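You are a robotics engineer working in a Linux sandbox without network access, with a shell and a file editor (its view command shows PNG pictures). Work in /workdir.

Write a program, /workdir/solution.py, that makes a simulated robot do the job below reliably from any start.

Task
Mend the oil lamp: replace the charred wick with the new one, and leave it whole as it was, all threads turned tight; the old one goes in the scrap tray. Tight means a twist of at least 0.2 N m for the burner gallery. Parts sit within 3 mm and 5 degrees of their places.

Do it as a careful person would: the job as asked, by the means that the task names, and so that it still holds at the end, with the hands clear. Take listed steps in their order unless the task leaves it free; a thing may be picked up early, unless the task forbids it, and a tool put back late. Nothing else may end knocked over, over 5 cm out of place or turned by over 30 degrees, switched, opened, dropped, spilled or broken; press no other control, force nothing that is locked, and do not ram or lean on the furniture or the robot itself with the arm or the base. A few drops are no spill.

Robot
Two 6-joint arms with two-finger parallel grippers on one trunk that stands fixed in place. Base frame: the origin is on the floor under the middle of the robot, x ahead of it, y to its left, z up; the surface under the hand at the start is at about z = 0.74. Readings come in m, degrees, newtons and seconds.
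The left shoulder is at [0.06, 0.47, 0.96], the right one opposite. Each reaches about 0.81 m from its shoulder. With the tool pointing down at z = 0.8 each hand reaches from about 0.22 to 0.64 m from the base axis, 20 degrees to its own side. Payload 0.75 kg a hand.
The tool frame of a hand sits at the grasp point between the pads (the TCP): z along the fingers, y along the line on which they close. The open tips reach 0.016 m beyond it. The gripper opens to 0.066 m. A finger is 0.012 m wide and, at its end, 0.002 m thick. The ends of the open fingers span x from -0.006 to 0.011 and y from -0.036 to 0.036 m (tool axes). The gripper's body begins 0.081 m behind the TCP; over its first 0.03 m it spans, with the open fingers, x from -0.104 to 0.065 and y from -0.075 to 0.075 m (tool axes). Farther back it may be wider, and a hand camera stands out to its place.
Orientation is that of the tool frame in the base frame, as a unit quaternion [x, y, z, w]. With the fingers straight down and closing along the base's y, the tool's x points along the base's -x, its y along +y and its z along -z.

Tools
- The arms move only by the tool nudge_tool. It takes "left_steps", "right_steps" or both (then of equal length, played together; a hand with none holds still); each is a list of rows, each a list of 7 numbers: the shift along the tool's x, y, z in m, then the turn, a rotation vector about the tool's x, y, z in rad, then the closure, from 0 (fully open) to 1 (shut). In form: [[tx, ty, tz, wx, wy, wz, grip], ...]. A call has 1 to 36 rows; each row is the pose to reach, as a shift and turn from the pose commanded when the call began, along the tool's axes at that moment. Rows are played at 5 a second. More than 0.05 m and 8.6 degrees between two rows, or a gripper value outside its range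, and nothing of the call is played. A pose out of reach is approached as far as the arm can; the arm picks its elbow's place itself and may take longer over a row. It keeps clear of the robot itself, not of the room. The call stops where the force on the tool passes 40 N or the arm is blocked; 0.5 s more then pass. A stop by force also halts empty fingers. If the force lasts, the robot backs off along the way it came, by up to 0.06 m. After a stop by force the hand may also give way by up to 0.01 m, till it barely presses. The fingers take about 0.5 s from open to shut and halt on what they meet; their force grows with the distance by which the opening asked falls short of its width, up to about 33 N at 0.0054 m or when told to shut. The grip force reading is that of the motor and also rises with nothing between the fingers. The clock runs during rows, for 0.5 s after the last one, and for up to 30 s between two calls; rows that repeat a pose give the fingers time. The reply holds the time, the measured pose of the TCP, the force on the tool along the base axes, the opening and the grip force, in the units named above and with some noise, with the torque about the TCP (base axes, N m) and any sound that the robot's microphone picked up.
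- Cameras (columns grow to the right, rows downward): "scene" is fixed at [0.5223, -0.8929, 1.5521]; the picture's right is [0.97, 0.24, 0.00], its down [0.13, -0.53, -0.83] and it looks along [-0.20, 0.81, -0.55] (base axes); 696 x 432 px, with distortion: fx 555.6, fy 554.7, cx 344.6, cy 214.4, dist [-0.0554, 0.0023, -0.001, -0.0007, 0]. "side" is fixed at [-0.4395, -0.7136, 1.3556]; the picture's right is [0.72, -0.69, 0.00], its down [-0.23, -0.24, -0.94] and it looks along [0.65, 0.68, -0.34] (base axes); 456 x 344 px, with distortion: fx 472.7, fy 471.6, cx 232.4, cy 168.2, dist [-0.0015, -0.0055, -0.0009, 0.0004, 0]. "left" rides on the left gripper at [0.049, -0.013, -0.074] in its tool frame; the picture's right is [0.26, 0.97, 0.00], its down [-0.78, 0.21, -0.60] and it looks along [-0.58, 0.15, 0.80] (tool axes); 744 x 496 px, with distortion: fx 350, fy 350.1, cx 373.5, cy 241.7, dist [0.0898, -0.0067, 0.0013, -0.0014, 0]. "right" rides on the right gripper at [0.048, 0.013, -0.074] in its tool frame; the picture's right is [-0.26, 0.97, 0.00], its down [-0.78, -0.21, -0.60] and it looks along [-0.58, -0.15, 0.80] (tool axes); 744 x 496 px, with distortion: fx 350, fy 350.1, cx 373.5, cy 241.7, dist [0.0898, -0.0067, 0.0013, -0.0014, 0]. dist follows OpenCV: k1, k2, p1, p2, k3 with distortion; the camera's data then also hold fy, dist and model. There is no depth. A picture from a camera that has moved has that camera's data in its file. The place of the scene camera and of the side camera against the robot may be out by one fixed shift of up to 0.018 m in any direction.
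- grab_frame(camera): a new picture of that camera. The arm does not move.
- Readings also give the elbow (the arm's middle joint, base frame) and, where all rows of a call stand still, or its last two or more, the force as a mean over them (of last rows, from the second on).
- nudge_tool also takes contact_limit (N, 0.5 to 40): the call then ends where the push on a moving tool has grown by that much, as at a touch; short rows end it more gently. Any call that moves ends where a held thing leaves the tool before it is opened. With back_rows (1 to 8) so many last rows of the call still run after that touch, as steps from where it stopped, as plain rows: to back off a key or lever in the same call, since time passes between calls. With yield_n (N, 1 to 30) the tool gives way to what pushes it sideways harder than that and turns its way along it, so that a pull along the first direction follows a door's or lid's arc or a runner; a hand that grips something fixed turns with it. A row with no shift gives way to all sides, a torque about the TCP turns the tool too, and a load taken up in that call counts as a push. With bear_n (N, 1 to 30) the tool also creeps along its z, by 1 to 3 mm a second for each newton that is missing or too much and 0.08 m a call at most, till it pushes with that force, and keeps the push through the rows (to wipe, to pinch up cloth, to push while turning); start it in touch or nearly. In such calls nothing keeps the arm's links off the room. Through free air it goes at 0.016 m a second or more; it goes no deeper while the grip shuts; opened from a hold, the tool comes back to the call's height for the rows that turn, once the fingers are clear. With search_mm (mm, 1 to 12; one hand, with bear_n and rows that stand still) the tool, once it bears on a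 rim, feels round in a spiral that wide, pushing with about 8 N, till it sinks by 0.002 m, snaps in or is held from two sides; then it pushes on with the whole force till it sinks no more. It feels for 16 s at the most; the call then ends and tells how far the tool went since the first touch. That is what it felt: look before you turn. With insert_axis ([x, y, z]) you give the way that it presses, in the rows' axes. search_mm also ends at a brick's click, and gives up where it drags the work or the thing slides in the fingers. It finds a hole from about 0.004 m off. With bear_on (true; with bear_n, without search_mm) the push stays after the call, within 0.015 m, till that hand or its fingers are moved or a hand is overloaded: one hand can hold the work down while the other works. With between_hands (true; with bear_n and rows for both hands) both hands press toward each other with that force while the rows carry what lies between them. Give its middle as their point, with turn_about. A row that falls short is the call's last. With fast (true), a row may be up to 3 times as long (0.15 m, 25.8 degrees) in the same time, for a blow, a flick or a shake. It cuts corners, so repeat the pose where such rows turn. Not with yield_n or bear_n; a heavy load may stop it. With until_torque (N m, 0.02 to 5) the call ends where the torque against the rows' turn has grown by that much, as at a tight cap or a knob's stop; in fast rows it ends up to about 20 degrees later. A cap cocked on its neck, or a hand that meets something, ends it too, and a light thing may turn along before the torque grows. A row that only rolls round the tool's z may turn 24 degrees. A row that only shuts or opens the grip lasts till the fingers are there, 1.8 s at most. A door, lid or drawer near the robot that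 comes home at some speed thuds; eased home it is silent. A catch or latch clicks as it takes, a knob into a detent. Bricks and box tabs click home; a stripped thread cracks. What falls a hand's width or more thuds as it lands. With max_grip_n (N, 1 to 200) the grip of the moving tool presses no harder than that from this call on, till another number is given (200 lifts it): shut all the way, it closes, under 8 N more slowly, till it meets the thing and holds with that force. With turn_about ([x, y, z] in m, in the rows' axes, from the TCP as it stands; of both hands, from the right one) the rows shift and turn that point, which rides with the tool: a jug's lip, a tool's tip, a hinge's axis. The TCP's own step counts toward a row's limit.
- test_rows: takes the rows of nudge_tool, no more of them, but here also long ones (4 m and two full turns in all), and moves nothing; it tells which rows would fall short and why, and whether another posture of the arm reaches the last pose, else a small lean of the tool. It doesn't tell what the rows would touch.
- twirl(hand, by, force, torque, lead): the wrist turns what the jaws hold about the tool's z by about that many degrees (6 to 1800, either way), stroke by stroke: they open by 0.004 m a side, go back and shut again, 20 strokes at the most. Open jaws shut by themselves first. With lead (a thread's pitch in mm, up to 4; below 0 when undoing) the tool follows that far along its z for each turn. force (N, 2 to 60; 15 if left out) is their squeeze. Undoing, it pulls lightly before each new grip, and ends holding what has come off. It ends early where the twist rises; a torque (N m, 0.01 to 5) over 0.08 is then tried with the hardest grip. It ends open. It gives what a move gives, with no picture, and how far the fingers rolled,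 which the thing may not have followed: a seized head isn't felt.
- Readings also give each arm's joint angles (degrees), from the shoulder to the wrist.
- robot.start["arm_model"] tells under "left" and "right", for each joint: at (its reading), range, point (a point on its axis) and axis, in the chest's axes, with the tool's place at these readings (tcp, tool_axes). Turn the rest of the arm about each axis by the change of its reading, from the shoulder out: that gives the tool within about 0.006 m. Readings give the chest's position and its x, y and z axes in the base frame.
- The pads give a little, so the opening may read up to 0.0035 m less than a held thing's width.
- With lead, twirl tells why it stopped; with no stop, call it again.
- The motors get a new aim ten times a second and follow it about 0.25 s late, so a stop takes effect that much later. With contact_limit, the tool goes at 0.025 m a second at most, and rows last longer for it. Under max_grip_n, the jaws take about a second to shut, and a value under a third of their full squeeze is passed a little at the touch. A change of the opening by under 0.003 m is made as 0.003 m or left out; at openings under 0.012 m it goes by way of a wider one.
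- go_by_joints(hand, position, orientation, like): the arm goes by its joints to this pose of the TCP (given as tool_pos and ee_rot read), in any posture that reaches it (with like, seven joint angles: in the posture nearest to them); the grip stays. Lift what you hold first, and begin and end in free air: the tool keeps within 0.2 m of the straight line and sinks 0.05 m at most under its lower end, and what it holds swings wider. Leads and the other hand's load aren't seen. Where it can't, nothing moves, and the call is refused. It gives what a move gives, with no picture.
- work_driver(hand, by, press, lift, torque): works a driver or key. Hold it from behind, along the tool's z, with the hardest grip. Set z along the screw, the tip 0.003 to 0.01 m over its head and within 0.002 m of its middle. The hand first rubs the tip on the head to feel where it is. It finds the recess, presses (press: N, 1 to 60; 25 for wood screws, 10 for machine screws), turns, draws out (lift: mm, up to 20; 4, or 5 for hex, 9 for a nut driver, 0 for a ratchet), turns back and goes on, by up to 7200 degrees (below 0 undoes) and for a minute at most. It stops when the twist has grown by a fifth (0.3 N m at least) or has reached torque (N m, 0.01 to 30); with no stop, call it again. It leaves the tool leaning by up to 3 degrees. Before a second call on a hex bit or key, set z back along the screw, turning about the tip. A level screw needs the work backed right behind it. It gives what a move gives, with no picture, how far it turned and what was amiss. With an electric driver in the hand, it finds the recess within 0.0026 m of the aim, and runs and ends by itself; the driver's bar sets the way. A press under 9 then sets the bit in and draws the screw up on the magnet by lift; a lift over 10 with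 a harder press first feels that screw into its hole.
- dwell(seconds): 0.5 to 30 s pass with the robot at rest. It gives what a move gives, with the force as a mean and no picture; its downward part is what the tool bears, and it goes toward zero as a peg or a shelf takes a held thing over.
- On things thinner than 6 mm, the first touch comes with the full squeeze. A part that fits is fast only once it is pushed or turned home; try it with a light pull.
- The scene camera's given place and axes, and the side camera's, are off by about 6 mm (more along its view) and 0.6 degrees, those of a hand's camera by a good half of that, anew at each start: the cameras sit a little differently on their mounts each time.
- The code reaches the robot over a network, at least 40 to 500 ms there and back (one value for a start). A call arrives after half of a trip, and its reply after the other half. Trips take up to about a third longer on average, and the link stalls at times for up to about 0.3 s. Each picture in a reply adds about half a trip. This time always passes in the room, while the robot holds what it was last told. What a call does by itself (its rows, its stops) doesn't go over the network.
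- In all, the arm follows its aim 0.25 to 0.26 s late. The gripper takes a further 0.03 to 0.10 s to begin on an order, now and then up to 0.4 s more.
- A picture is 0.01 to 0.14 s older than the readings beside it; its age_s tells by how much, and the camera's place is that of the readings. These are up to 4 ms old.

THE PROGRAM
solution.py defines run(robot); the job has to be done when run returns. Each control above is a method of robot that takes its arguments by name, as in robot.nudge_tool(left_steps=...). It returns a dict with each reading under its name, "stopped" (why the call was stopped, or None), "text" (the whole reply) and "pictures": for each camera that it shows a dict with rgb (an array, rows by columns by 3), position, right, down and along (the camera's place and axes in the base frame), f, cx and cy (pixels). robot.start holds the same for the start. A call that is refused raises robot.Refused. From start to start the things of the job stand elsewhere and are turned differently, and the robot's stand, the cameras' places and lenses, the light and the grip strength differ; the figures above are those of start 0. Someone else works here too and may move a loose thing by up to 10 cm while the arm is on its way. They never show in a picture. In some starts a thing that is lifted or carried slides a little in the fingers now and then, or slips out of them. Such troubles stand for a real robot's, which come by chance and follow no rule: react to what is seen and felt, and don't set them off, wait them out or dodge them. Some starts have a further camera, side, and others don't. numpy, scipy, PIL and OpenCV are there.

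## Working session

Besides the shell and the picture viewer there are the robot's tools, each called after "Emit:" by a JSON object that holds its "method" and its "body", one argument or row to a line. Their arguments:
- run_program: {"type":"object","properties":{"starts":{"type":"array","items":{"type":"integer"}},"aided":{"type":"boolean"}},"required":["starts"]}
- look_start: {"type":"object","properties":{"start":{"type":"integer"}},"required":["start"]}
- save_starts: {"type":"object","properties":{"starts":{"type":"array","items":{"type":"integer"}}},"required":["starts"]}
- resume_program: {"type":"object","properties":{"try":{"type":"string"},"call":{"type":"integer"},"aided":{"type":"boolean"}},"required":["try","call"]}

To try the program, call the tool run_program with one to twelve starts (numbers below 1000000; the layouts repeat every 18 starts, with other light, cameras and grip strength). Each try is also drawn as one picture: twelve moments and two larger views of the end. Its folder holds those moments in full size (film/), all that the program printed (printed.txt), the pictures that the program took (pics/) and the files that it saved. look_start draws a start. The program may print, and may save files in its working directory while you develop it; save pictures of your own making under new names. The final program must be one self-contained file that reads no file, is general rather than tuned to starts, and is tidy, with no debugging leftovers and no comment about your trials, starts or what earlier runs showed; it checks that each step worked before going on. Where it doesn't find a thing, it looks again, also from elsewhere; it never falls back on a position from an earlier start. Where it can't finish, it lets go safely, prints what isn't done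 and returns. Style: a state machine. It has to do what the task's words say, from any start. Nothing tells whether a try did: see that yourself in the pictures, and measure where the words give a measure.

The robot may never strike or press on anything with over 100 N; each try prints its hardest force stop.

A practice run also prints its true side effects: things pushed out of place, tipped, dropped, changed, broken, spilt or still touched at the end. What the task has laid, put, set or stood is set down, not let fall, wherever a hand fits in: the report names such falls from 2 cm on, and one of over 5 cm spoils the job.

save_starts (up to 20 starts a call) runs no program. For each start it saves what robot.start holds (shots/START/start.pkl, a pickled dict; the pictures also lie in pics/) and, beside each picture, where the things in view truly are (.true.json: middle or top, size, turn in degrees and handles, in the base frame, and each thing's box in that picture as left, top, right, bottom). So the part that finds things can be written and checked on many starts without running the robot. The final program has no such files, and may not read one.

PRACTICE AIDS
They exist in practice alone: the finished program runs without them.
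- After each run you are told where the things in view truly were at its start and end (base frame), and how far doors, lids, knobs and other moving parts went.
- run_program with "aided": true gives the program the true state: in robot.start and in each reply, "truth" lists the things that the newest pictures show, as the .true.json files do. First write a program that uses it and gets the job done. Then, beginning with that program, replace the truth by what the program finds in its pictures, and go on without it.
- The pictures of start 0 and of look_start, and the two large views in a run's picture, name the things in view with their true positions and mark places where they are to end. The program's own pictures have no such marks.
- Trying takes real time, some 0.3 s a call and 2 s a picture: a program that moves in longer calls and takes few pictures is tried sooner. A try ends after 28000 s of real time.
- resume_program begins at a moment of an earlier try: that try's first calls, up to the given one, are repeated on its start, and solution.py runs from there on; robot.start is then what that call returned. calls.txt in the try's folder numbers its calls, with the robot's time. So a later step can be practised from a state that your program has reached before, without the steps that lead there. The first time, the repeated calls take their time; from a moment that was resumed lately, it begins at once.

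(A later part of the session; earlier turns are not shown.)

```bash
cd /workdir && cat src/d_bench.py
```

```text
# ---------------------------------------------------------------- the bench

class Thing:
    """Something on the bench. It rests on another thing or is held by a hand, and moves with that."""

    def __init__(self, name, shape=None, bulk=()):
        self.name, self.shape = name, shape
        self.bulk = np.array(bulk, float).reshape(-1, 2) * MM      # upright cylinders round it: radius, height
        self.on, self.offset = None, None

    @property
    def pose(self):
        return self.offset if self.on is None else self.on.pose @ self.offset

    def put(self, on, pose):
        self.on, self.offset = on, on.pose.inv() @ pose


class Part(Thing):
    """A part of the lamp. Lengths are given in mm, angles in degrees.

    seat: the height of its foot in the lamp; entry: where its foot is when its narrowest fit begins;
    grip: the height over its foot at which the pads take it; width: the opening that they then read;
    steady: the tilt from which it rocks back onto its foot; lamp_lean, mat_lean: how far the fingers
    may lean while they hold it upright in the lamp and on the mat."""
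    PAD = np.array([2.0, 0, 8.0]) * MM      # the middle of the pads in the tool frame

    def __init__(self, name, shape, seat, entry, grip, width, steady=32, lamp_lean=36, mat_lean=45):
        super().__init__(name, shape, [shape.radius / MM, shape.height / MM])
        self.seat, self.entry, self.grip, self.width = seat * MM, entry * MM, grip * MM, width * MM
        self.steady, self.lamp_lean, self.mat_lean = steady * DEG, lamp_lean * DEG, mat_lean * DEG
        self.hull = np.vstack([circle_edges(shape.radius, z, 10 * MM).at for z in np.linspace(0, shape.height, 3)])

    @property
    def top(self):
        return self.pose.p[2] + self.shape.foot_height(np.pi - self.pose.tilt)

    def held(self, lean):
        """Its pose in the tool frame when the fingers lean by that much against its axis.

        Upside down it is taken by its foot. The gallery's axis has to be the wrist's."""
        axes, grip = tool_down(0, lean), self.grip if abs(lean) < 120 * DEG else 4 * MM
        return Pose(UP * grip - axes @ (self.PAD * [self.shape is not GALLERY, 1, 1]), axes).inv()

    @staticmethod
    def lean(held):
        return np.arctan2(held.R[2, 0], -held.R[2, 2])

    def opening(self, held):
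        """How wide the fingers open to take it so."""
        width = self.width if abs(self.lean(held)) < 40 * DEG else max(self.width, 2 * self.shape.radius - 6 * MM)
        return min(width + 18 * MM, Hand.OPENING)

    def landing(self, held):
        """The tilt at which it is let go when so held: near enough to upright if that can be, else on its side."""
        left = max(abs(self.lean(held)) - self.mat_lean, 0)
        return np.sign(self.lean(held)) * (left if left < self.steady else max(left, self.shape.lying))


class Bench:
    """What is known of the board and the things on it, and one Kalman filter for the places of the mat and
    the lamp (its first five states) and the errors of both arms."""
    GOOD_FIT = 0.45
    TURNS = np.array([0, 15, -15, 30, -30, 45, -45, 60, -60, 75, -75, 90, -90, 110, -110]) * DEG

    def __init__(self, hands):
        self.hands = hands
        self.mat = Thing("mat")
        self.lamp = Thing("lamp", LAMP, [(57, 64), (52, 82), (23, 95), (11, 128)])
        self.tray = Thing("scrap tray", bulk=[(62, 18)])
        self.old_wick = Part("charred wick", WICK, seat=92, entry=128, grip=25, width=27.4)
        self.new_wick = Part("new wick", WICK, seat=92, entry=128, grip=25, width=27.4)
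        self.tube = Part("wick tube", TUBE, seat=95, entry=132, grip=18, width=33.4)
        self.spreader = Part("flame spreader", SPREADER, seat=114, entry=128, grip=29, width=30.3, steady=6)
        self.gallery = Part("burner gallery", GALLERY, seat=87, entry=113, grip=12, width=55.5, lamp_lean=0)
        self.chimney = Part("chimney", CHIMNEY, seat=104, entry=120, grip=110, width=38, steady=6, mat_lean=62)
        self.burner = [self.tube, self.spreader, self.gallery, self.chimney]
        self.parts = [self.old_wick, self.new_wick] + self.burner
        for part in [self.old_wick] + self.burner:
            part.on, part.offset = self.lamp, Pose(UP * part.seat)
        self.state = np.zeros(5 + 18 * len(hands))
        self.cov = np.diag(np.r_[0.03, 0.15, 3 * DEG, 0.03, 0.03, np.tile(Hand.ERROR_SPREAD, len(hands))] ** 2)

    def known(self, without=()):
        return [thing for thing in [self.lamp, self.tray] + self.parts if thing.offset is not None
                and thing not in without]

    def stack(self):
        """The parts that sit in the lamp, from the bottom up."""
        return [part for part in self.parts if part.on is self.lamp]

    def at_lamp(self, place):
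        return apart(place, self.lamp.pose.p) < 30 * MM

    def seated(self, part):
        """Whether the part sits upright in its place in the lamp, or the gallery anywhere on its thread."""
        height = part.pose.p[2] - MAT_Z - part.seat
        return (apart(part.pose.p, self.lamp.pose.p) < 5 * MM and part.pose.upright
                and height < 3 * MM + THREAD_LENGTH * (part is self.gallery))

    def load(self, hand):
        return next((part for part in self.parts if part.on is hand), None)

    # ----- seeing

    def hidden_by(self, things):
        """A test for which points these things hide from an eye."""
        solids = [(thing.shape, thing.pose.inv()) for thing in things if thing.shape]

        def hidden(points, eye):
            return np.any([np.zeros(len(points), bool)]
                          + [shape.hides(into.apply(points), into.apply(eye)) for shape, into in solids], 0)
        return hidden

    def adopt(self, state):
        self.state = state.copy()
        self.mat.offset = Pose(np.r_[state[:2], MAT_Z], rot(UP * state[2]))
        self.lamp.offset = Pose(np.r_[state[3:5], MAT_Z])
        for hand, error in zip(self.hands, self.state[5:].reshape(-1, 18)):
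            hand.error = error

    def centre_mat(self, pictures):
        """Place the mat along its length by its colour, since a single picture may show neither of its ends."""
        mat = find_mat(pictures)
        if mat and abs(mat.p[1] - self.state[1]) > 15 * MM:
            self.adopt(np.r_[self.state[0], mat.p[1], self.state[2:]])

    def doubt_lamp(self, spread):
        self.cov[[3, 4], [3, 4]] += spread ** 2

    def calibrate(self, hand, pictures, rough=False, prior=None):
        """Correct the filter by the edges of the mat and the lamp in these pictures, all at once.

        Tells whether the edges are where they should be; if not, nothing changes."""
        before, size = (self.state, hand.local), len(self.state)
        mean, cov = prior or (self.state, self.cov)
        own, extra = 5 + 18 * self.hands.index(hand) + np.arange(18), 6 * len(pictures)
        prior_info = block_diag(np.linalg.inv(cov), np.diag(np.tile(Hand.LOCAL_SPREAD, len(pictures)) ** -2.0))
        change, maps = np.r_[self.state - mean, np.zeros(extra)], np.zeros((len(pictures), 11, size + extra))
        maps[:, 6:, :5] = np.eye(5)
        for k, picture in enumerate(pictures):
            maps[k][:6, np.r_[own, size + 6 * k + np.arange(6)]] = hand.camera_jacobian(picture.q)
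        coarse = list(np.repeat([40, 28, 20, 14, 10, 7, 5], 2)) if rough else []
        for stage, spread in enumerate(coarse + [7, 4, 2, 1, 1]):
            matches, wide = [], stage < len(coarse)
            for picture, hand.local, into in zip(pictures, change[size:].reshape(-1, 6), maps):
                hand.place(picture)
                jacobian, *rest = match_site(picture, self.mat.pose, self.lamp.pose,
                                             self.hidden_by(self.known([self.lamp])), spread, wide)
                matches.append((jacobian @ into, *rest))
            jacobian, offset, weight, is_mat = map(np.concatenate, zip(*matches))
            step, info = robust_step(jacobian, offset, weight, change, prior_info, spread * (1 if wide else 0.5))
            change = change + step
            self.adopt(mean + change[:size])
        agree = (weight > 0) & (abs(offset) < 1)
        agreed = (all(np.sum(agree & kind) >= 0.3 * np.sum(kind) - 12 for kind in (is_mat, ~is_mat))
                  and change @ prior_info @ change < 100 + extra * 3)
        if agreed:
            self.cov, hand.local = np.linalg.inv(info)[:size, :size], change[-6:]
            self.cov[own, own] += Hand.ERROR_DRIFT ** 2
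        else:
            self.adopt(before[0])
            hand.local = before[1]
        hand.place(pictures[-1])
        return agreed

    def look(self, hand):
        """Take a picture and find the hand's true pose by it. A lamp that has been moved is found again."""
        picture = hand.snapshot()
        picture.fitted = self.calibrate(hand, [picture])
        if not picture.fitted:
            state, cov = self.state, self.cov.copy()
            lamp = find_lamp(picture, self.mat.pose) or self.lamp.pose
            self.adopt(np.r_[state[:3], lamp.p[:2], state[5:]])
            self.doubt_lamp(20 * MM)
            picture.fitted = self.calibrate(hand, [picture], rough=True)
            if not picture.fitted:
                self.adopt(state)
                self.cov = cov
        return picture

    def fit(self, part, picture, guess, slack, tilt):
        return fit_part(picture, part.shape, guess, np.array(slack) * MM, tilt * DEG, self.hidden_by(self.known([part])))

    def measure(self, part, picture, slack, tilt=0.2):
        """Correct a part's pose by the picture; tells whether it is seen about where it should be."""
        pose, quality = self.fit(part, picture, part.pose, slack, tilt)
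        if quality >= self.GOOD_FIT:
            part.put(part.on, pose)
        return quality >= self.GOOD_FIT

    def check(self, part, picture):
        """Measure a part that is about to be taken, wherever the picture shows it; tells whether it does."""
        if not part.pose.upright:
            return self.measure(part, picture, (3, 3, 2), 2) or self.spot(part, picture)
        if part.on is self.lamp:
            return self.measure(part, picture, (1, 1, 0.5))
        return self.measure(part, picture, (3, 3, 0.3)) or self.spot(part, picture)

    def measure_held(self, part, picture):
        """Correct a held part's pose by the picture. It has mostly kept its place, but may have slid or swung."""
        pose, quality = self.fit(part, picture, part.pose, (0.7, 0.7, 1.5), 0.5)
        fits = [(pose, quality + 0.05), self.fit(part, picture, part.pose, (2, 2, 3), 2)]
        if max(quality for _, quality in fits) < 0.62:
            pads, across = part.on.pose.apply(Part.PAD), part.on.pose.R[:, 1]
            fits += [self.fit(part, picture, part.pose.turned_about(pads, across * swing * DEG), (3, 3, 5), 2.5)
                     for swing in (0, -3, 3, -7, 7, -12, 12, -18, 18)]
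        pose, quality = max(fits, key=lambda fit: fit[1])
        if quality >= self.GOOD_FIT:
            part.put(part.on, pose)
        return quality >= self.GOOD_FIT

    def spot(self, thing, picture):
        """Look for the tray or a part anywhere on the board; tells whether it is found."""
        if thing is self.tray:
            pose = find_tray(picture)
        else:
            others = [other for other in self.known([thing, self.tray]) if other.on not in self.hands]

            def free(foot):
                return on_mat(self.mat.pose, foot) and all(
                    apart(foot, other.pose.p) > other.bulk[0, 0] + 0.5 * thing.shape.radius for other in others)
            fits = [self.fit(thing, picture, Pose(foot), (2, 2, 0.3), 0.2)
                    for foot in ring_places(picture, thing.shape, MAT_Z, free)]
            pose, quality = max(fits, key=lambda fit: fit[1], default=(None, 0))
            pose = pose if quality >= self.GOOD_FIT else None
        if pose:
            thing.put(self.mat, pose)
        return pose is not None

    def tray_surrounds(self, foot, picture):
        """Whether the picture shows the tray's red floor all round this place, as far as it shows it."""
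        points = foot + circle_edges(30 * MM, 0, 3 * MM).at
        points = points[picture.shows(points) & ~self.hidden_by(self.known())(points, picture.pose.p)]
        return np.sum(~like_tray(sample(picture.rgb, picture.project(points)))) <= 0.2 * len(points)

    def wick_in_tube(self, picture, height):
        """Whether the charred wick blackens the bore of the held tube at this height."""
        tube = self.tube.pose
        facing = bearing(tube.inv().apply(picture.pose.p)) + np.linspace(-0.6, 0.6, 9)
        wall, bore = (np.median(sample(picture.rgb, picture.project(tube.apply(swept(spot, facing)))))
                      for spot in ([17 * MM, 15 * MM], [-15.3 * MM, height]))
        return bore < 0.22 * wall

    # ----- keeping clear

    def clearance(self, poses, gap, load=None, without=()):
        """The least room that the gripper, and the part that it holds, has at these poses of the tool."""
        hull = gripper_hull(gap)
        over_floor = np.where(hull[:, 2] > -30 * MM, 1.5 * MM, 9 * MM)
        if load:
            hull, over_floor = np.vstack([hull, load.offset.apply(load.hull)]), np.r_[over_floor, [9 * MM] * len(load.hull)]
        points = np.array([pose.apply(hull) for pose in poses])
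        if np.any(points[..., 2] - self.floor(points, 15 * MM) < over_floor):
            return 0.0
        height = points[..., 2] - MAT_Z
        behind_board = MAT_HALF[0] + 25 * MM + 0.35 * height - self.mat.pose.inv().apply(points)[..., 0]
        room = [np.maximum(behind_board, height - BACKDROP_HEIGHT), np.max(points[..., ::2] - STAND_CORNER, -1)]
        for thing in self.known(without):
            if thing.on not in self.hands:
                own = thing.pose.inv().apply(points)
                room += [np.maximum(apart(own, 0) - radius, abs(own[..., 2] - top / 2) - top / 2)
                         for radius, top in thing.bulk]
        return np.min(room)

    def floor(self, places, margin):
        """The height of the board at places that are within the margin of its mat, else that of the table."""
        return np.where(on_mat(self.mat.pose, places, -margin), MAT_Z, TABLE_Z)

    def rise(self, part, foot):
        """How far a part has to go straight up from this place before it can be carried."""
        if not self.at_lamp(foot):
            return 60 * MM
        top = max([MAT_Z + LAMP.height] + [other.top for other in self.stack() if other is not part])
        return max(top - foot[2], 0) + 15 * MM

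    def stance(self, hand, part, held, poses, strained):
        """The best pose of the tool that has the part, so held, in one of these poses; or None.

        A strained one may have less room round it and the arm nearer to full stretch."""
        least, bend = (3 * MM, 24 * DEG) if strained else (6 * MM, 40 * DEG)
        foot, options = poses[0].p, []
        without = [part] + [thing for thing in self.known() if apart(foot, thing.pose.p) < 30 * MM]
        for pose in poses:
            tool, turn = pose @ held.inv(), abs(wrapped(pose.heading - hand.azimuth(foot)))
            room = self.clearance([tool], part.opening(held), without=without)
            if room > least and turn < 140 * DEG:
                options.append((min(room, 22 * MM) - turn * 8 * MM, tool))
        return next((tool for _, tool in sorted(options, key=lambda option: -option[0]) if hand.reaches(tool, bend)
                     and hand.reaches(tool.raised(self.rise(part, foot)), bend - 6 * DEG)), None)

    def to_take(self, hand, part, pose, lean, strained=False):
        """The stance that takes the part from this pose; across one that is tilted the fingers close level."""
        axis = pose.R[:, 2]
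        headings = bearing(axis) + np.array([0, np.pi]) if np.sin(pose.tilt) > 0.087 else hand.azimuth(pose.p) + self.TURNS
        return self.stance(hand, part, part.held(lean), [pose.facing(heading) for heading in headings], strained)

    def to_put(self, hand, part, held, place, strained=False):
        """The stance that puts the part, so held, down at this place."""
        poses = [part.shape.resting(place, heading, part.landing(held)) for heading in hand.azimuth(place) + self.TURNS]
        return self.stance(hand, part, held, poses, strained)

    def route(self, hand, goal):
        """Waypoints that take the hand up, across and down to the goal, no higher than is safe; or None.

        Where it cannot go straight across, it goes by way of a place above the board."""
        gap, load = hand.gap, self.load(hand)

        def free(pose):
            return self.clearance([pose], gap, load) > 10 * MM and hand.reaches(pose, 15 * DEG)

        def open_between(a, b):
            way = [a.plus(b.minus(a) * share) for share in np.linspace(0, 1, 21)[1:]]
            return (self.clearance(way[2:-1:4], gap, load) > 14 * MM and self.clearance(way[1:-2], gap, load) > 14 * MM
                    and hand.joints_along(way, hand.joints_for(a, hand.chain.rest)))

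        ups, overs = (list(filter(free, map(end.raised, np.arange(0, 0.27, 0.015)))) for end in (hand.pose, goal))
        for up, over in sorted(((a, b) for a in ups for b in overs), key=lambda ab: ab[0].p[2] + ab[1].p[2]):
            if open_between(up, over):
                return [up, over, goal]
        places = self.mat.pose.apply(lattice([-0.12, -0.05, 0.02], np.arange(-0.2, 0.21, 0.1), [0.22, 0.3]))
        for place in sorted(places, key=lambda p: np.linalg.norm(p - hand.pose.p) + np.linalg.norm(p - goal.p)):
            via = Pose(place, tool_down(hand.azimuth(place)))
            up = free(via) and next((pose for pose in ups[::2] if open_between(pose, via)), None)
            over = up and next((pose for pose in overs[::2] if open_between(via, pose)), None)
            if over:
                return [up, via, over, goal]
        return None
```

```bash
cd /workdir && cat src/e_job.py
```

```text
# ---------------------------------------------------------------- the job

class State(Enum):
    SURVEY = auto()
    CHOOSE = auto()
    SEARCH = auto()
    GRASP = auto()
    UNSCREW = auto()
    LOOSEN = auto()
    LIFT = auto()
    SET_DOWN = auto()
    INSERT = auto()
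    TIGHTEN = auto()
    RECOVER = auto()
    FINISH = auto()


class Job:
    """The state machine. Each state is the method of that name, which returns the next state."""
    MOST_STEPS, MOST_REPEATS = 200, 4       # states in all; times that the same trouble may come
    LEANS = np.outer([0, 10, 20, 28, 36, 45, 53, 62, 75, 90, 135, 150], [1, -1]).ravel()[1:] * DEG
    ROLL_LIMIT = 140 * DEG
    TIGHT = 0.36                            # N m as read at the wrist

    def __init__(self, robot):
        self.robot = robot
        self.hands = [Hand(robot, "left"), Hand(robot, "right")]
        self.bench = Bench(self.hands)
        self.hand, self.calibrated = self.hands[0], []
        self.part = self.origin = self.goal = None      # what is being moved, what it rested on, what it is to rest on
        self.lean = 0.0
        self.threaded = self.tight = True

    def run(self):
        state, troubles = State.SURVEY, Counter()
        for _ in range(self.MOST_STEPS):
            try:
                state = getattr(self, state.name.lower())()
            except (Trouble, self.robot.Refused) as trouble:
                print("%s: %s" % (state.name.lower(), trouble))
                troubles[str(trouble)] += 1
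                state = State.RECOVER if troubles[str(trouble)] < self.MOST_REPEATS else State.FINISH
            if state is State.FINISH:
                break
        self.finish()

    # ----- getting about

    def travel(self, goal):
        way = self.bench.route(self.hand, goal)
        if way is None:
            raise Trouble("no clear way for the %s hand" % self.hand.name)
        self.hand.move(*way)

    def draw_up(self):
        """Go straight up until the hand, and what it holds, is clear of everything."""
        hand, bench = self.hand, self.bench
        poses = [hand.pose.raised(lift) for lift in np.arange(0.03, 0.2, 0.01)]
        poses = [pose for pose in poses if hand.reaches(pose, 15 * DEG)] or [hand.pose]
        hand.move(next((pose for pose in poses if bench.clearance([pose], hand.gap, bench.load(hand)) > 15 * MM),
                       poses[-1]), speed=0.04, learn=False)

    def aside(self, hand, forward=0.24, inward=0.05, heading=0.0):
        """A pose above everything on the bench, given from the hand's shoulder."""
        side = -np.sign(hand.chain.shoulder[1])
        return Pose(hand.chain.shoulder * [1, 1, 0] + [forward, side * inward, MAT_Z + 0.32], tool_down(side * heading))

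    def view(self, aim, turn, back, height, lean=0.0):
        """Go to face a place from that far back, or farther if need be; tells whether there is such a pose."""
        hand = self.hand
        heading = hand.azimuth(aim) + turn
        for extra in lattice(np.arange(0, 0.3, 0.05), [0, 0.06]):
            place = aim * [1, 1, 0] - (back + extra[0]) * ahead(heading - turn / 2) + UP * (MAT_Z + height + extra[1])
            pose = Pose(place, tool_down(heading, lean))
            if self.bench.clearance([pose], hand.gap, self.bench.load(hand)) > 25 * MM and hand.reaches(pose):
                way = self.bench.route(hand, pose)
                if way:
                    hand.move(*way)
                    return True
        return False

    def use(self, hand):
        """Make this the working hand: the other one goes aside, and this one learns its errors."""
        if hand is not self.hand:
            self.travel(self.aside(self.hand))
            self.hand = hand
        if hand not in self.calibrated:
            self.calibrate()
            self.calibrated.append(hand)

    def calibrate(self):
        """Look at the lamp from several sides, fitting all pictures so far after each one."""
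        hand, bench = self.hand, self.bench
        pictures, prior = self.find_board()
        for turn, back, height, lean in ((-25, 0.15, 0.22, 0), (25, 0.14, 0.14, 12), (-50, 0.1, 0.2, 0), (0, 0.1, 0.3, 0)):
            if self.view(bench.lamp.pose.p, turn * DEG, back, height, lean * DEG):
                picture = hand.snapshot()
                if not self.calibrated:
                    bench.centre_mat(pictures + [picture])
                if bench.calibrate(hand, pictures + [picture], True, prior):
                    pictures.append(picture)
        if len(pictures) < 3:
            raise Trouble("the %s camera does not make out the lamp" % hand.name)

    def find_board(self):
        """Look from one side after another until the mat and the lamp are made out.

        Gives that picture in a list, and what the filter held before it."""
        hand, bench = self.hand, self.bench
        for forward, inward, heading in ((0.24, 0.17, 60), (0.22, 0.3, 35), (0.2, 0.1, 35), (0.22, 0.36, 75), (0.2, 0.25, 5)):
            hand.move(self.aside(hand, forward, inward, heading * DEG))
            picture = hand.snapshot()
            if not self.calibrated:
                mat = find_mat([picture])
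                lamp = mat and find_lamp(picture, mat)
                if not lamp:
                    continue
                bench.adopt(np.r_[mat.p[:2], 0, lamp.p[:2], bench.state[5:]])
            prior = bench.state, bench.cov
            if bench.calibrate(hand, [picture], rough=True):
                return [picture], prior
        raise Trouble("the lamp is not found")

    def find(self, thing):
        """Look for a thing where it last was, then all over the board, from one side after another."""
        bench = self.bench
        aims = list(bench.mat.pose.apply(lattice([0], [-0.15, 0, -0.3, 0.15, 0.3], [0])))
        if thing.offset:
            aims = [thing.pose.p] + sorted(aims, key=lambda aim: apart(aim, thing.pose.p))
        for turn in (0, 40, -40):
            for aim in aims:
                if (self.view(aim, turn * DEG, 0.04, 0.29 if thing is bench.chimney else 0.21)
                        and bench.spot(thing, bench.look(self.hand))):
                    return
        raise Trouble("the %s is not found" % thing.name)

    # ----- planning

    def end_of(self, part):
        """What the part is to rest on in the end, and where its foot then is."""
        if part is self.bench.old_wick:
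            return self.bench.tray, self.bench.tray.pose.p + UP * TRAY_FLOOR
        return self.bench.lamp, self.bench.lamp.pose.p + UP * part.seat

    def missing(self):
        """The parts that are not yet as they should be, in the order in which they go to their ends."""
        bench = self.bench
        return [part for part in bench.parts if part.on is not self.end_of(part)[0]
                or part.on is bench.lamp and not bench.seated(part) or part is bench.gallery and not self.tight]

    def way_to_carry(self, part, pose, to_end, strained=False):
        """The hand and the lean of its fingers that take the part from this pose, and to its end if asked; or None."""
        bench = self.bench
        most = part.lamp_lean if to_end or bench.at_lamp(pose.p) and pose.upright else max(pose.tilt, 45 * DEG)
        ways = [(hand, lean) for lean in self.LEANS if pose.tilt - 50 * DEG < abs(lean) < most + DEG for hand in self.hands]
        for hand, lean in sorted(ways, key=lambda way: abs(way[1]) + 9 * DEG * (way[0] is not self.hand)):
            if bench.to_take(hand, part, pose, lean, strained) and (
                    not to_end or bench.to_put(hand, part, part.held(lean), self.end_of(part)[1], strained)):
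                return hand, lean
        return None

    def free_place(self):
        """A place on the mat for the held part, out of the way, from which it can be taken on."""
        hand, bench, part = self.hand, self.bench, self.part
        places = bench.mat.pose.apply(lattice(*(np.arange(-half + 0.035, half - 0.035, 0.015) for half in MAT_HALF), [0]))
        lying = abs(part.landing(part.offset)) > part.steady
        reach = np.hypot(part.shape.radius, part.shape.height / 2) if lying else part.shape.radius
        if part is bench.old_wick:
            cost = np.max([apart(places, either.chain.shoulder) for either in self.hands], 0)
        else:
            wanted = [0.05, 0.11, 0] if part is bench.chimney and not lying else [-0.04, 0.17, 0]
            cost = apart(places, bench.lamp.pose.p + np.array(wanted) * [1, np.sign(hand.chain.shoulder[1]), 1])
        for other in bench.known([part]):
            distance, tall = apart(places, other.pose.p), max(other.bulk[:, 1].max(), part.shape.height) > 60 * MM
            cost += 2 * np.maximum((120 if tall or other is bench.tray else 80) * MM - distance, 0)
            cost[distance < other.bulk[0, 0] + reach + 15 * MM] = np.inf
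        for place in [places[i] for i in np.argsort(cost)[:200] if cost[i] < np.inf]:
            tool = bench.to_put(hand, part, part.offset, place)
            way = tool and self.way_to_carry(part, tool @ part.offset if lying else Pose(place), not lying)
            if way and abs(part.landing(part.held(way[1]))) < part.steady:
                return place
        raise Trouble("no place to put down the " + part.name)

    # ----- handling

    def holds(self):
        return self.hand.closure == 1 and self.hand.gap > 12 * MM

    def check_hold(self):
        """Make sure that the part is still in the fingers, and see how it sits there."""
        if not self.holds():
            raise Trouble("the %s has left the fingers" % self.part.name)
        picture = self.bench.look(self.hand)
        if not self.bench.measure_held(self.part, picture):
            print("the %s is hard to make out in the fingers" % self.part.name)
        return picture

    def take_hold(self):
        """Shut the fingers on the part, which they centre between them."""
        hand, part = self.hand, self.part
        pose = part.pose.facing(hand.pose.heading)
        hand.shut()
        if not self.holds() or pose.upright and abs(hand.gap - part.width) > 3.5 * MM:
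            raise Trouble("the %s is not in the fingers" % part.name)
        part.put(hand, pose)
        part.offset.p[1] = 0

    def above(self, tool):
        """The tool's pose raised till the fingertips are clear of the part and of what it sits among."""
        among = self.bench.stack() if self.part.on is self.bench.lamp else [self.part]
        return tool.raised(max(part.top for part in among) + 30 * MM - tool.p[2])

    def release(self, on, pose):
        """Let go of the part, which is to have this pose, draw back and see that it has; gives the next state."""
        hand, part = self.hand, self.part
        hand.relax()
        hand.open(max(hand.gap + 14 * MM, part.opening(hand.pose.inv() @ pose) - 4 * MM))
        part.put(on, pose)
        hand.move(self.above(hand.pose), speed=0.05)
        hand.open()
        seen = self.bench.measure(part, self.bench.look(hand), (1.5, 1.5, 1.5 if on is self.bench.lamp else 0.3))
        return State.CHOOSE if seen else State.SEARCH

    def regrip(self, roll, height):
        """Take the gallery, whose foot is at that height in the lamp, anew with the wrist at this roll."""
        hand, bench, part = self.hand, self.bench, self.part
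        hand.relax()
        hand.open()
        part.on, part.offset = bench.lamp, Pose(UP * height)
        hand.twist(roll - hand.roll)
        bench.doubt_lamp(1.5 * MM)
        bench.look(hand)
        hand.settle(part.pose.facing(hand.pose.heading) @ part.held(0).inv(), within=0.7 * MM)
        self.take_hold()

    def press(self, force=7.0):
        """Bear down on the held part, so that the lamp does not turn with it."""
        self.hand.follow([self.hand.pose], push=force)

    def comes_up(self):
        """Whether the held part follows a short pull; if not, it is let down again."""
        hand = self.hand
        hand.relax()
        start = hand.pose
        for pull in (4 * MM, 7 * MM):
            hand.move(start.raised(pull), speed=0.02, learn=False)
            if hand.wrench[2] < -6.5:
                break
            if hand.pose.p[2] - start.p[2] > 2.5 * MM:
                return True
        hand.move(start, speed=0.02, learn=False)
        self.bench.doubt_lamp(2 * MM)
        return False

    # ----- the states

    def survey(self):
        self.hands[1].move(self.aside(self.hands[1]))
        self.use(self.hands[0])
        picture = self.bench.look(self.hand)
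        for thing in (self.bench.tray, self.bench.new_wick):
            if not self.bench.spot(thing, picture):
                self.find(thing)
        return State.CHOOSE

    def choose(self):
        """Decide from where the parts are which one to move next, where to, and with which hand.

        What has fallen over is stood up first; what sits in the lamp above the next part due is put aside."""
        bench, missing = self.bench, self.missing()
        if not missing:
            return State.FINISH
        fallen = [part for part in missing if part.on is bench.mat and not part.pose.upright]
        in_the_way = [part for part in bench.stack() if bench.parts.index(part) > bench.parts.index(missing[0])]
        self.part = part = (fallen or in_the_way or missing[:1])[-1]
        ends = [False] if fallen or in_the_way else [True, False]
        for strained, to_end in [(strained, to_end) for strained in (False, True) for to_end in ends]:
            way = self.way_to_carry(part, part.pose, to_end, strained)
            if way:
                self.use(way[0])
                self.goal, self.lean = self.end_of(part)[0] if to_end else bench.mat, way[1]
                return State.GRASP
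        raise Trouble("neither hand can take the " + part.name)

    def search(self):
        """Look for the part. Until it is found it rests on nothing, and the hand keeps clear of its last place."""
        self.part.on, self.part.offset = None, self.part.pose
        self.find(self.part)
        return State.CHOOSE

    def grasp(self):
        hand, bench, part = self.hand, self.bench, self.part
        for approach in range(2):
            grasp = bench.to_take(hand, part, part.pose, self.lean) or bench.to_take(hand, part, part.pose, self.lean, True)
            if grasp is None:
                return State.CHOOSE
            if approach == 0:
                self.travel(self.above(grasp))
                before, picture = part.pose, bench.look(hand)
                if not bench.check(part, picture):
                    raise Trouble("the %s is not where it was" % part.name)
                if apart(before.p, part.pose.p) > 10 * MM or before.R[:, 2] @ part.pose.R[:, 2] < np.cos(10 * DEG):
                    return State.CHOOSE
        hand.open(part.opening(part.held(self.lean)))
        hand.move(self.above(grasp), speed=0.05)
        hand.settle(self.above(grasp), within=0.8 * MM)
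        if hand.lower(grasp.raised(1 * MM), 15 * MM):
            raise Trouble("the fingers met something beside the " + part.name)
        hand.settle(grasp, within=0.8 * MM, tries=2)
        self.origin, seated = part.on, bench.seated(part)
        self.take_hold()
        if part is bench.gallery and seated:
            return State.TIGHTEN if self.goal is bench.lamp else State.UNSCREW if self.threaded else State.LIFT
        return State.LOOSEN if part is bench.tube and seated and bench.old_wick.on is bench.lamp else State.LIFT

    def unscrew(self):
        hand, part = self.hand, self.part
        needed, turned = 2 * np.pi * THREAD_LENGTH / PITCH + 110 * DEG, 0.0
        self.tight = False
        for _ in range(8):
            self.press()
            if turned == 0:
                for step in (5 * DEG, 10 * DEG, 10 * DEG):
                    hand.twist(step)
                    turned += step
            stroke = min(self.ROLL_LIMIT - hand.roll, max(needed - turned, self.ROLL_LIMIT))
            hand.twist(stroke)
            turned += stroke
            if turned > needed - 10 * DEG and self.comes_up():
                self.threaded = False
                part.put(hand, self.bench.lamp.pose.raised(part.seat + THREAD_LENGTH + 4 * MM).facing(hand.pose.heading))
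                return State.LIFT
            self.regrip(-self.ROLL_LIMIT, part.seat + min(turned / (2 * np.pi) * PITCH, THREAD_LENGTH))
        raise Trouble("the gallery does not come off its thread")

    def loosen(self):
        """Draw the tube up a little. If the wick clings in it, circle so that the centre tube pushes it off."""
        hand, bench = self.hand, self.bench
        hand.relax()
        start = hand.pose
        for radius in np.array([2.5, 3, 3.5, 3.5, 4, 4]) * MM:
            hand.move(start.raised(18 * MM), speed=0.03)
            if not bench.wick_in_tube(self.check_hold(), 26 * MM):
                return State.LIFT
            low = start.raised(8 * MM)
            hand.move(low, *(low.shifted(radius * ahead(angle)) for angle in np.arange(9) * np.pi / 4), low,
                      speed=0.02, learn=False)
            bench.doubt_lamp(1 * MM)
        hand.lower(start.raised(-3 * MM), 3 * MM)
        raise Trouble("the wick clings in its tube")

    def lift(self):
        hand, bench, part = self.hand, self.bench, self.part
        from_lamp = self.origin is bench.lamp
        top = hand.pose.raised(bench.rise(part, part.pose.p) if from_lamp else 15 * MM)
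        if from_lamp and not self.comes_up():
            raise Trouble("the %s sticks in the lamp" % part.name)
        hand.move(top, speed=0.05)
        bench.doubt_lamp(1 * MM)
        if part is bench.gallery and from_lamp:
            hand.twist(-hand.roll)
        picture = self.check_hold()
        if part is bench.tube and from_lamp and bench.old_wick.on is bench.lamp and bench.wick_in_tube(picture, 12 * MM):
            print("the wick has come along with its tube, which goes back")
            self.goal = bench.lamp
        return State.INSERT if self.goal is bench.lamp else State.SET_DOWN

    def set_down(self):
        hand, bench, part = self.hand, self.bench, self.part
        place = self.free_place() if self.goal is bench.mat else self.end_of(part)[1]
        for approach in range(2):
            pose = bench.to_put(hand, part, part.offset, place) or bench.to_put(hand, part, part.offset, place, True)
            if pose is None:
                self.goal = bench.mat
                return State.SET_DOWN
            if approach == 0:
                self.travel(pose.raised(25 * MM))
                picture = self.check_hold()
                if self.goal is bench.tray and not bench.tray_surrounds(place, picture):
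                    self.find(bench.tray)
                    return State.SET_DOWN
        hand.move(pose.raised(5 * MM), speed=0.05)
        if not hand.lower(pose.raised(-9 * MM), 2.5 * MM):
            raise Trouble("nothing bears the " + part.name)
        lying = abs(part.landing(part.offset)) > part.steady
        return self.release(self.goal, part.pose if lying else Pose(np.r_[part.pose.p[:2], place[2]]).facing(pose.heading))

    def insert(self):
        """Lower the part onto the lamp. Where it catches, lift it a little, look, and try again close by."""
        hand, bench, part = self.hand, self.bench, self.part
        guide = {bench.tube: bench.stack()[:1], bench.gallery: [bench.tube]}.get(part, [bench.lamp])[0]
        seat, rest = self.end_of(part)[1], part.seat + THREAD_LENGTH * (part is bench.gallery)
        pose = bench.to_put(hand, part, part.offset, seat) or bench.to_put(hand, part, part.offset, seat, True)
        if pose is None or abs(part.lean(part.offset)) > part.lamp_lean + 5 * DEG:
            self.goal = bench.mat
            return State.SET_DOWN

        def holding_at(height, shift=0.0):
            centre = (guide if height > part.entry - 6 * MM else bench.lamp).pose.p
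            return Pose(np.r_[centre[:2], MAT_Z + height] + shift).facing(pose.heading) @ part.offset.inv()

        self.travel(holding_at(part.seat + bench.rise(part, seat)))
        self.check_hold()
        if hand.lower(holding_at(part.entry + 4 * MM), 10 * MM):
            hand.move(hand.pose.raised(4 * MM), speed=0.03, learn=False)
        for attempt in range(12):
            self.check_hold()
            height = part.pose.p[2] - MAT_Z
            shift = 0.5 * MM * np.sqrt(max(attempt - 1, 0)) * ahead(2.4 * attempt)
            hand.settle(holding_at(height, shift), part.offset.p, tries=6 if height > part.entry else 2)
            caught = (height > part.entry - 3 * MM and hand.lower(hand.pose.raised(part.entry - 4 * MM - height), 4.5 * MM)
                      or hand.lower(holding_at(rest + 3 * MM), 7 * MM) or hand.lower(holding_at(rest - 8 * MM), 3 * MM))
            bench.doubt_lamp(0.7 * MM)
            if caught:
                self.check_hold()
                if part.pose.p[2] - MAT_Z < rest + 2 * MM:
                    break
            hand.move(hand.pose.raised(4 * MM), speed=0.03, learn=False)
        else:
            raise Trouble("the %s does not go into its place" % part.name)
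        if part is bench.gallery:
            return State.TIGHTEN
        return self.release(bench.lamp, bench.lamp.pose.raised(part.seat).facing(pose.heading))

    def tighten(self):
        hand, bench, part = self.hand, self.bench, self.part
        self.threaded, turned = True, 0.0
        for _ in range(8):
            self.press(4.0)
            before = hand.roll
            ran = hand.twist(-self.ROLL_LIMIT - hand.roll, until_torque=0.15)
            turned += before - hand.roll
            if not ran:
                self.press()
                while hand.wrench[5] < self.TIGHT and hand.roll > -self.ROLL_LIMIT - 25 * DEG:
                    hand.twist(-2 * DEG)
                if hand.wrench[5] >= self.TIGHT:
                    self.tight = True
                    break
            self.regrip(self.ROLL_LIMIT, part.seat + max(THREAD_LENGTH - turned / (2 * np.pi) * PITCH, 0))
        else:
            raise Trouble("the gallery does not get tight")
        hand.relax()
        hand.open()
        hand.twist(-hand.roll)
        bench.doubt_lamp(1.5 * MM)
        return self.release(bench.lamp, bench.lamp.pose.raised(part.seat).facing(hand.pose.heading))

    def recover(self):
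        """Get the hand clear. A part that is still held is put down unless it is seated; any other is looked for."""
        hand, bench, part = self.hand, self.bench, self.part
        if part is None:
            return State.SURVEY
        if part.on is hand:
            if self.holds() and not bench.seated(part):
                self.draw_up()
                self.goal = bench.mat
                return State.SET_DOWN
            below = bench.lamp.pose.raised(part.seat) if bench.at_lamp(part.pose.p) else Pose(np.r_[part.pose.p[:2], MAT_Z])
            part.on, part.offset = None, below
        hand.relax()
        hand.open(max(hand.gap, part.width + 14 * MM))
        self.draw_up()
        hand.open()
        return State.SEARCH

    def finish(self):
        """Put down what is still held, take the hand away and tell what is not done."""
        bench = self.bench
        try:
            if self.part and self.recover() is State.SET_DOWN:
                self.set_down()
            self.travel(self.aside(self.hand))
        except (Trouble, self.robot.Refused) as trouble:
            print("finish: %s" % trouble)
        for part in self.missing() if bench.tray.offset else bench.parts[:2]:
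            loose = part is bench.gallery and part.on is bench.lamp
            print("not done: the %s is not %s" % (part.name, "tight" if loose else "in its place"))


def run(robot):
    Job(robot).run()
```

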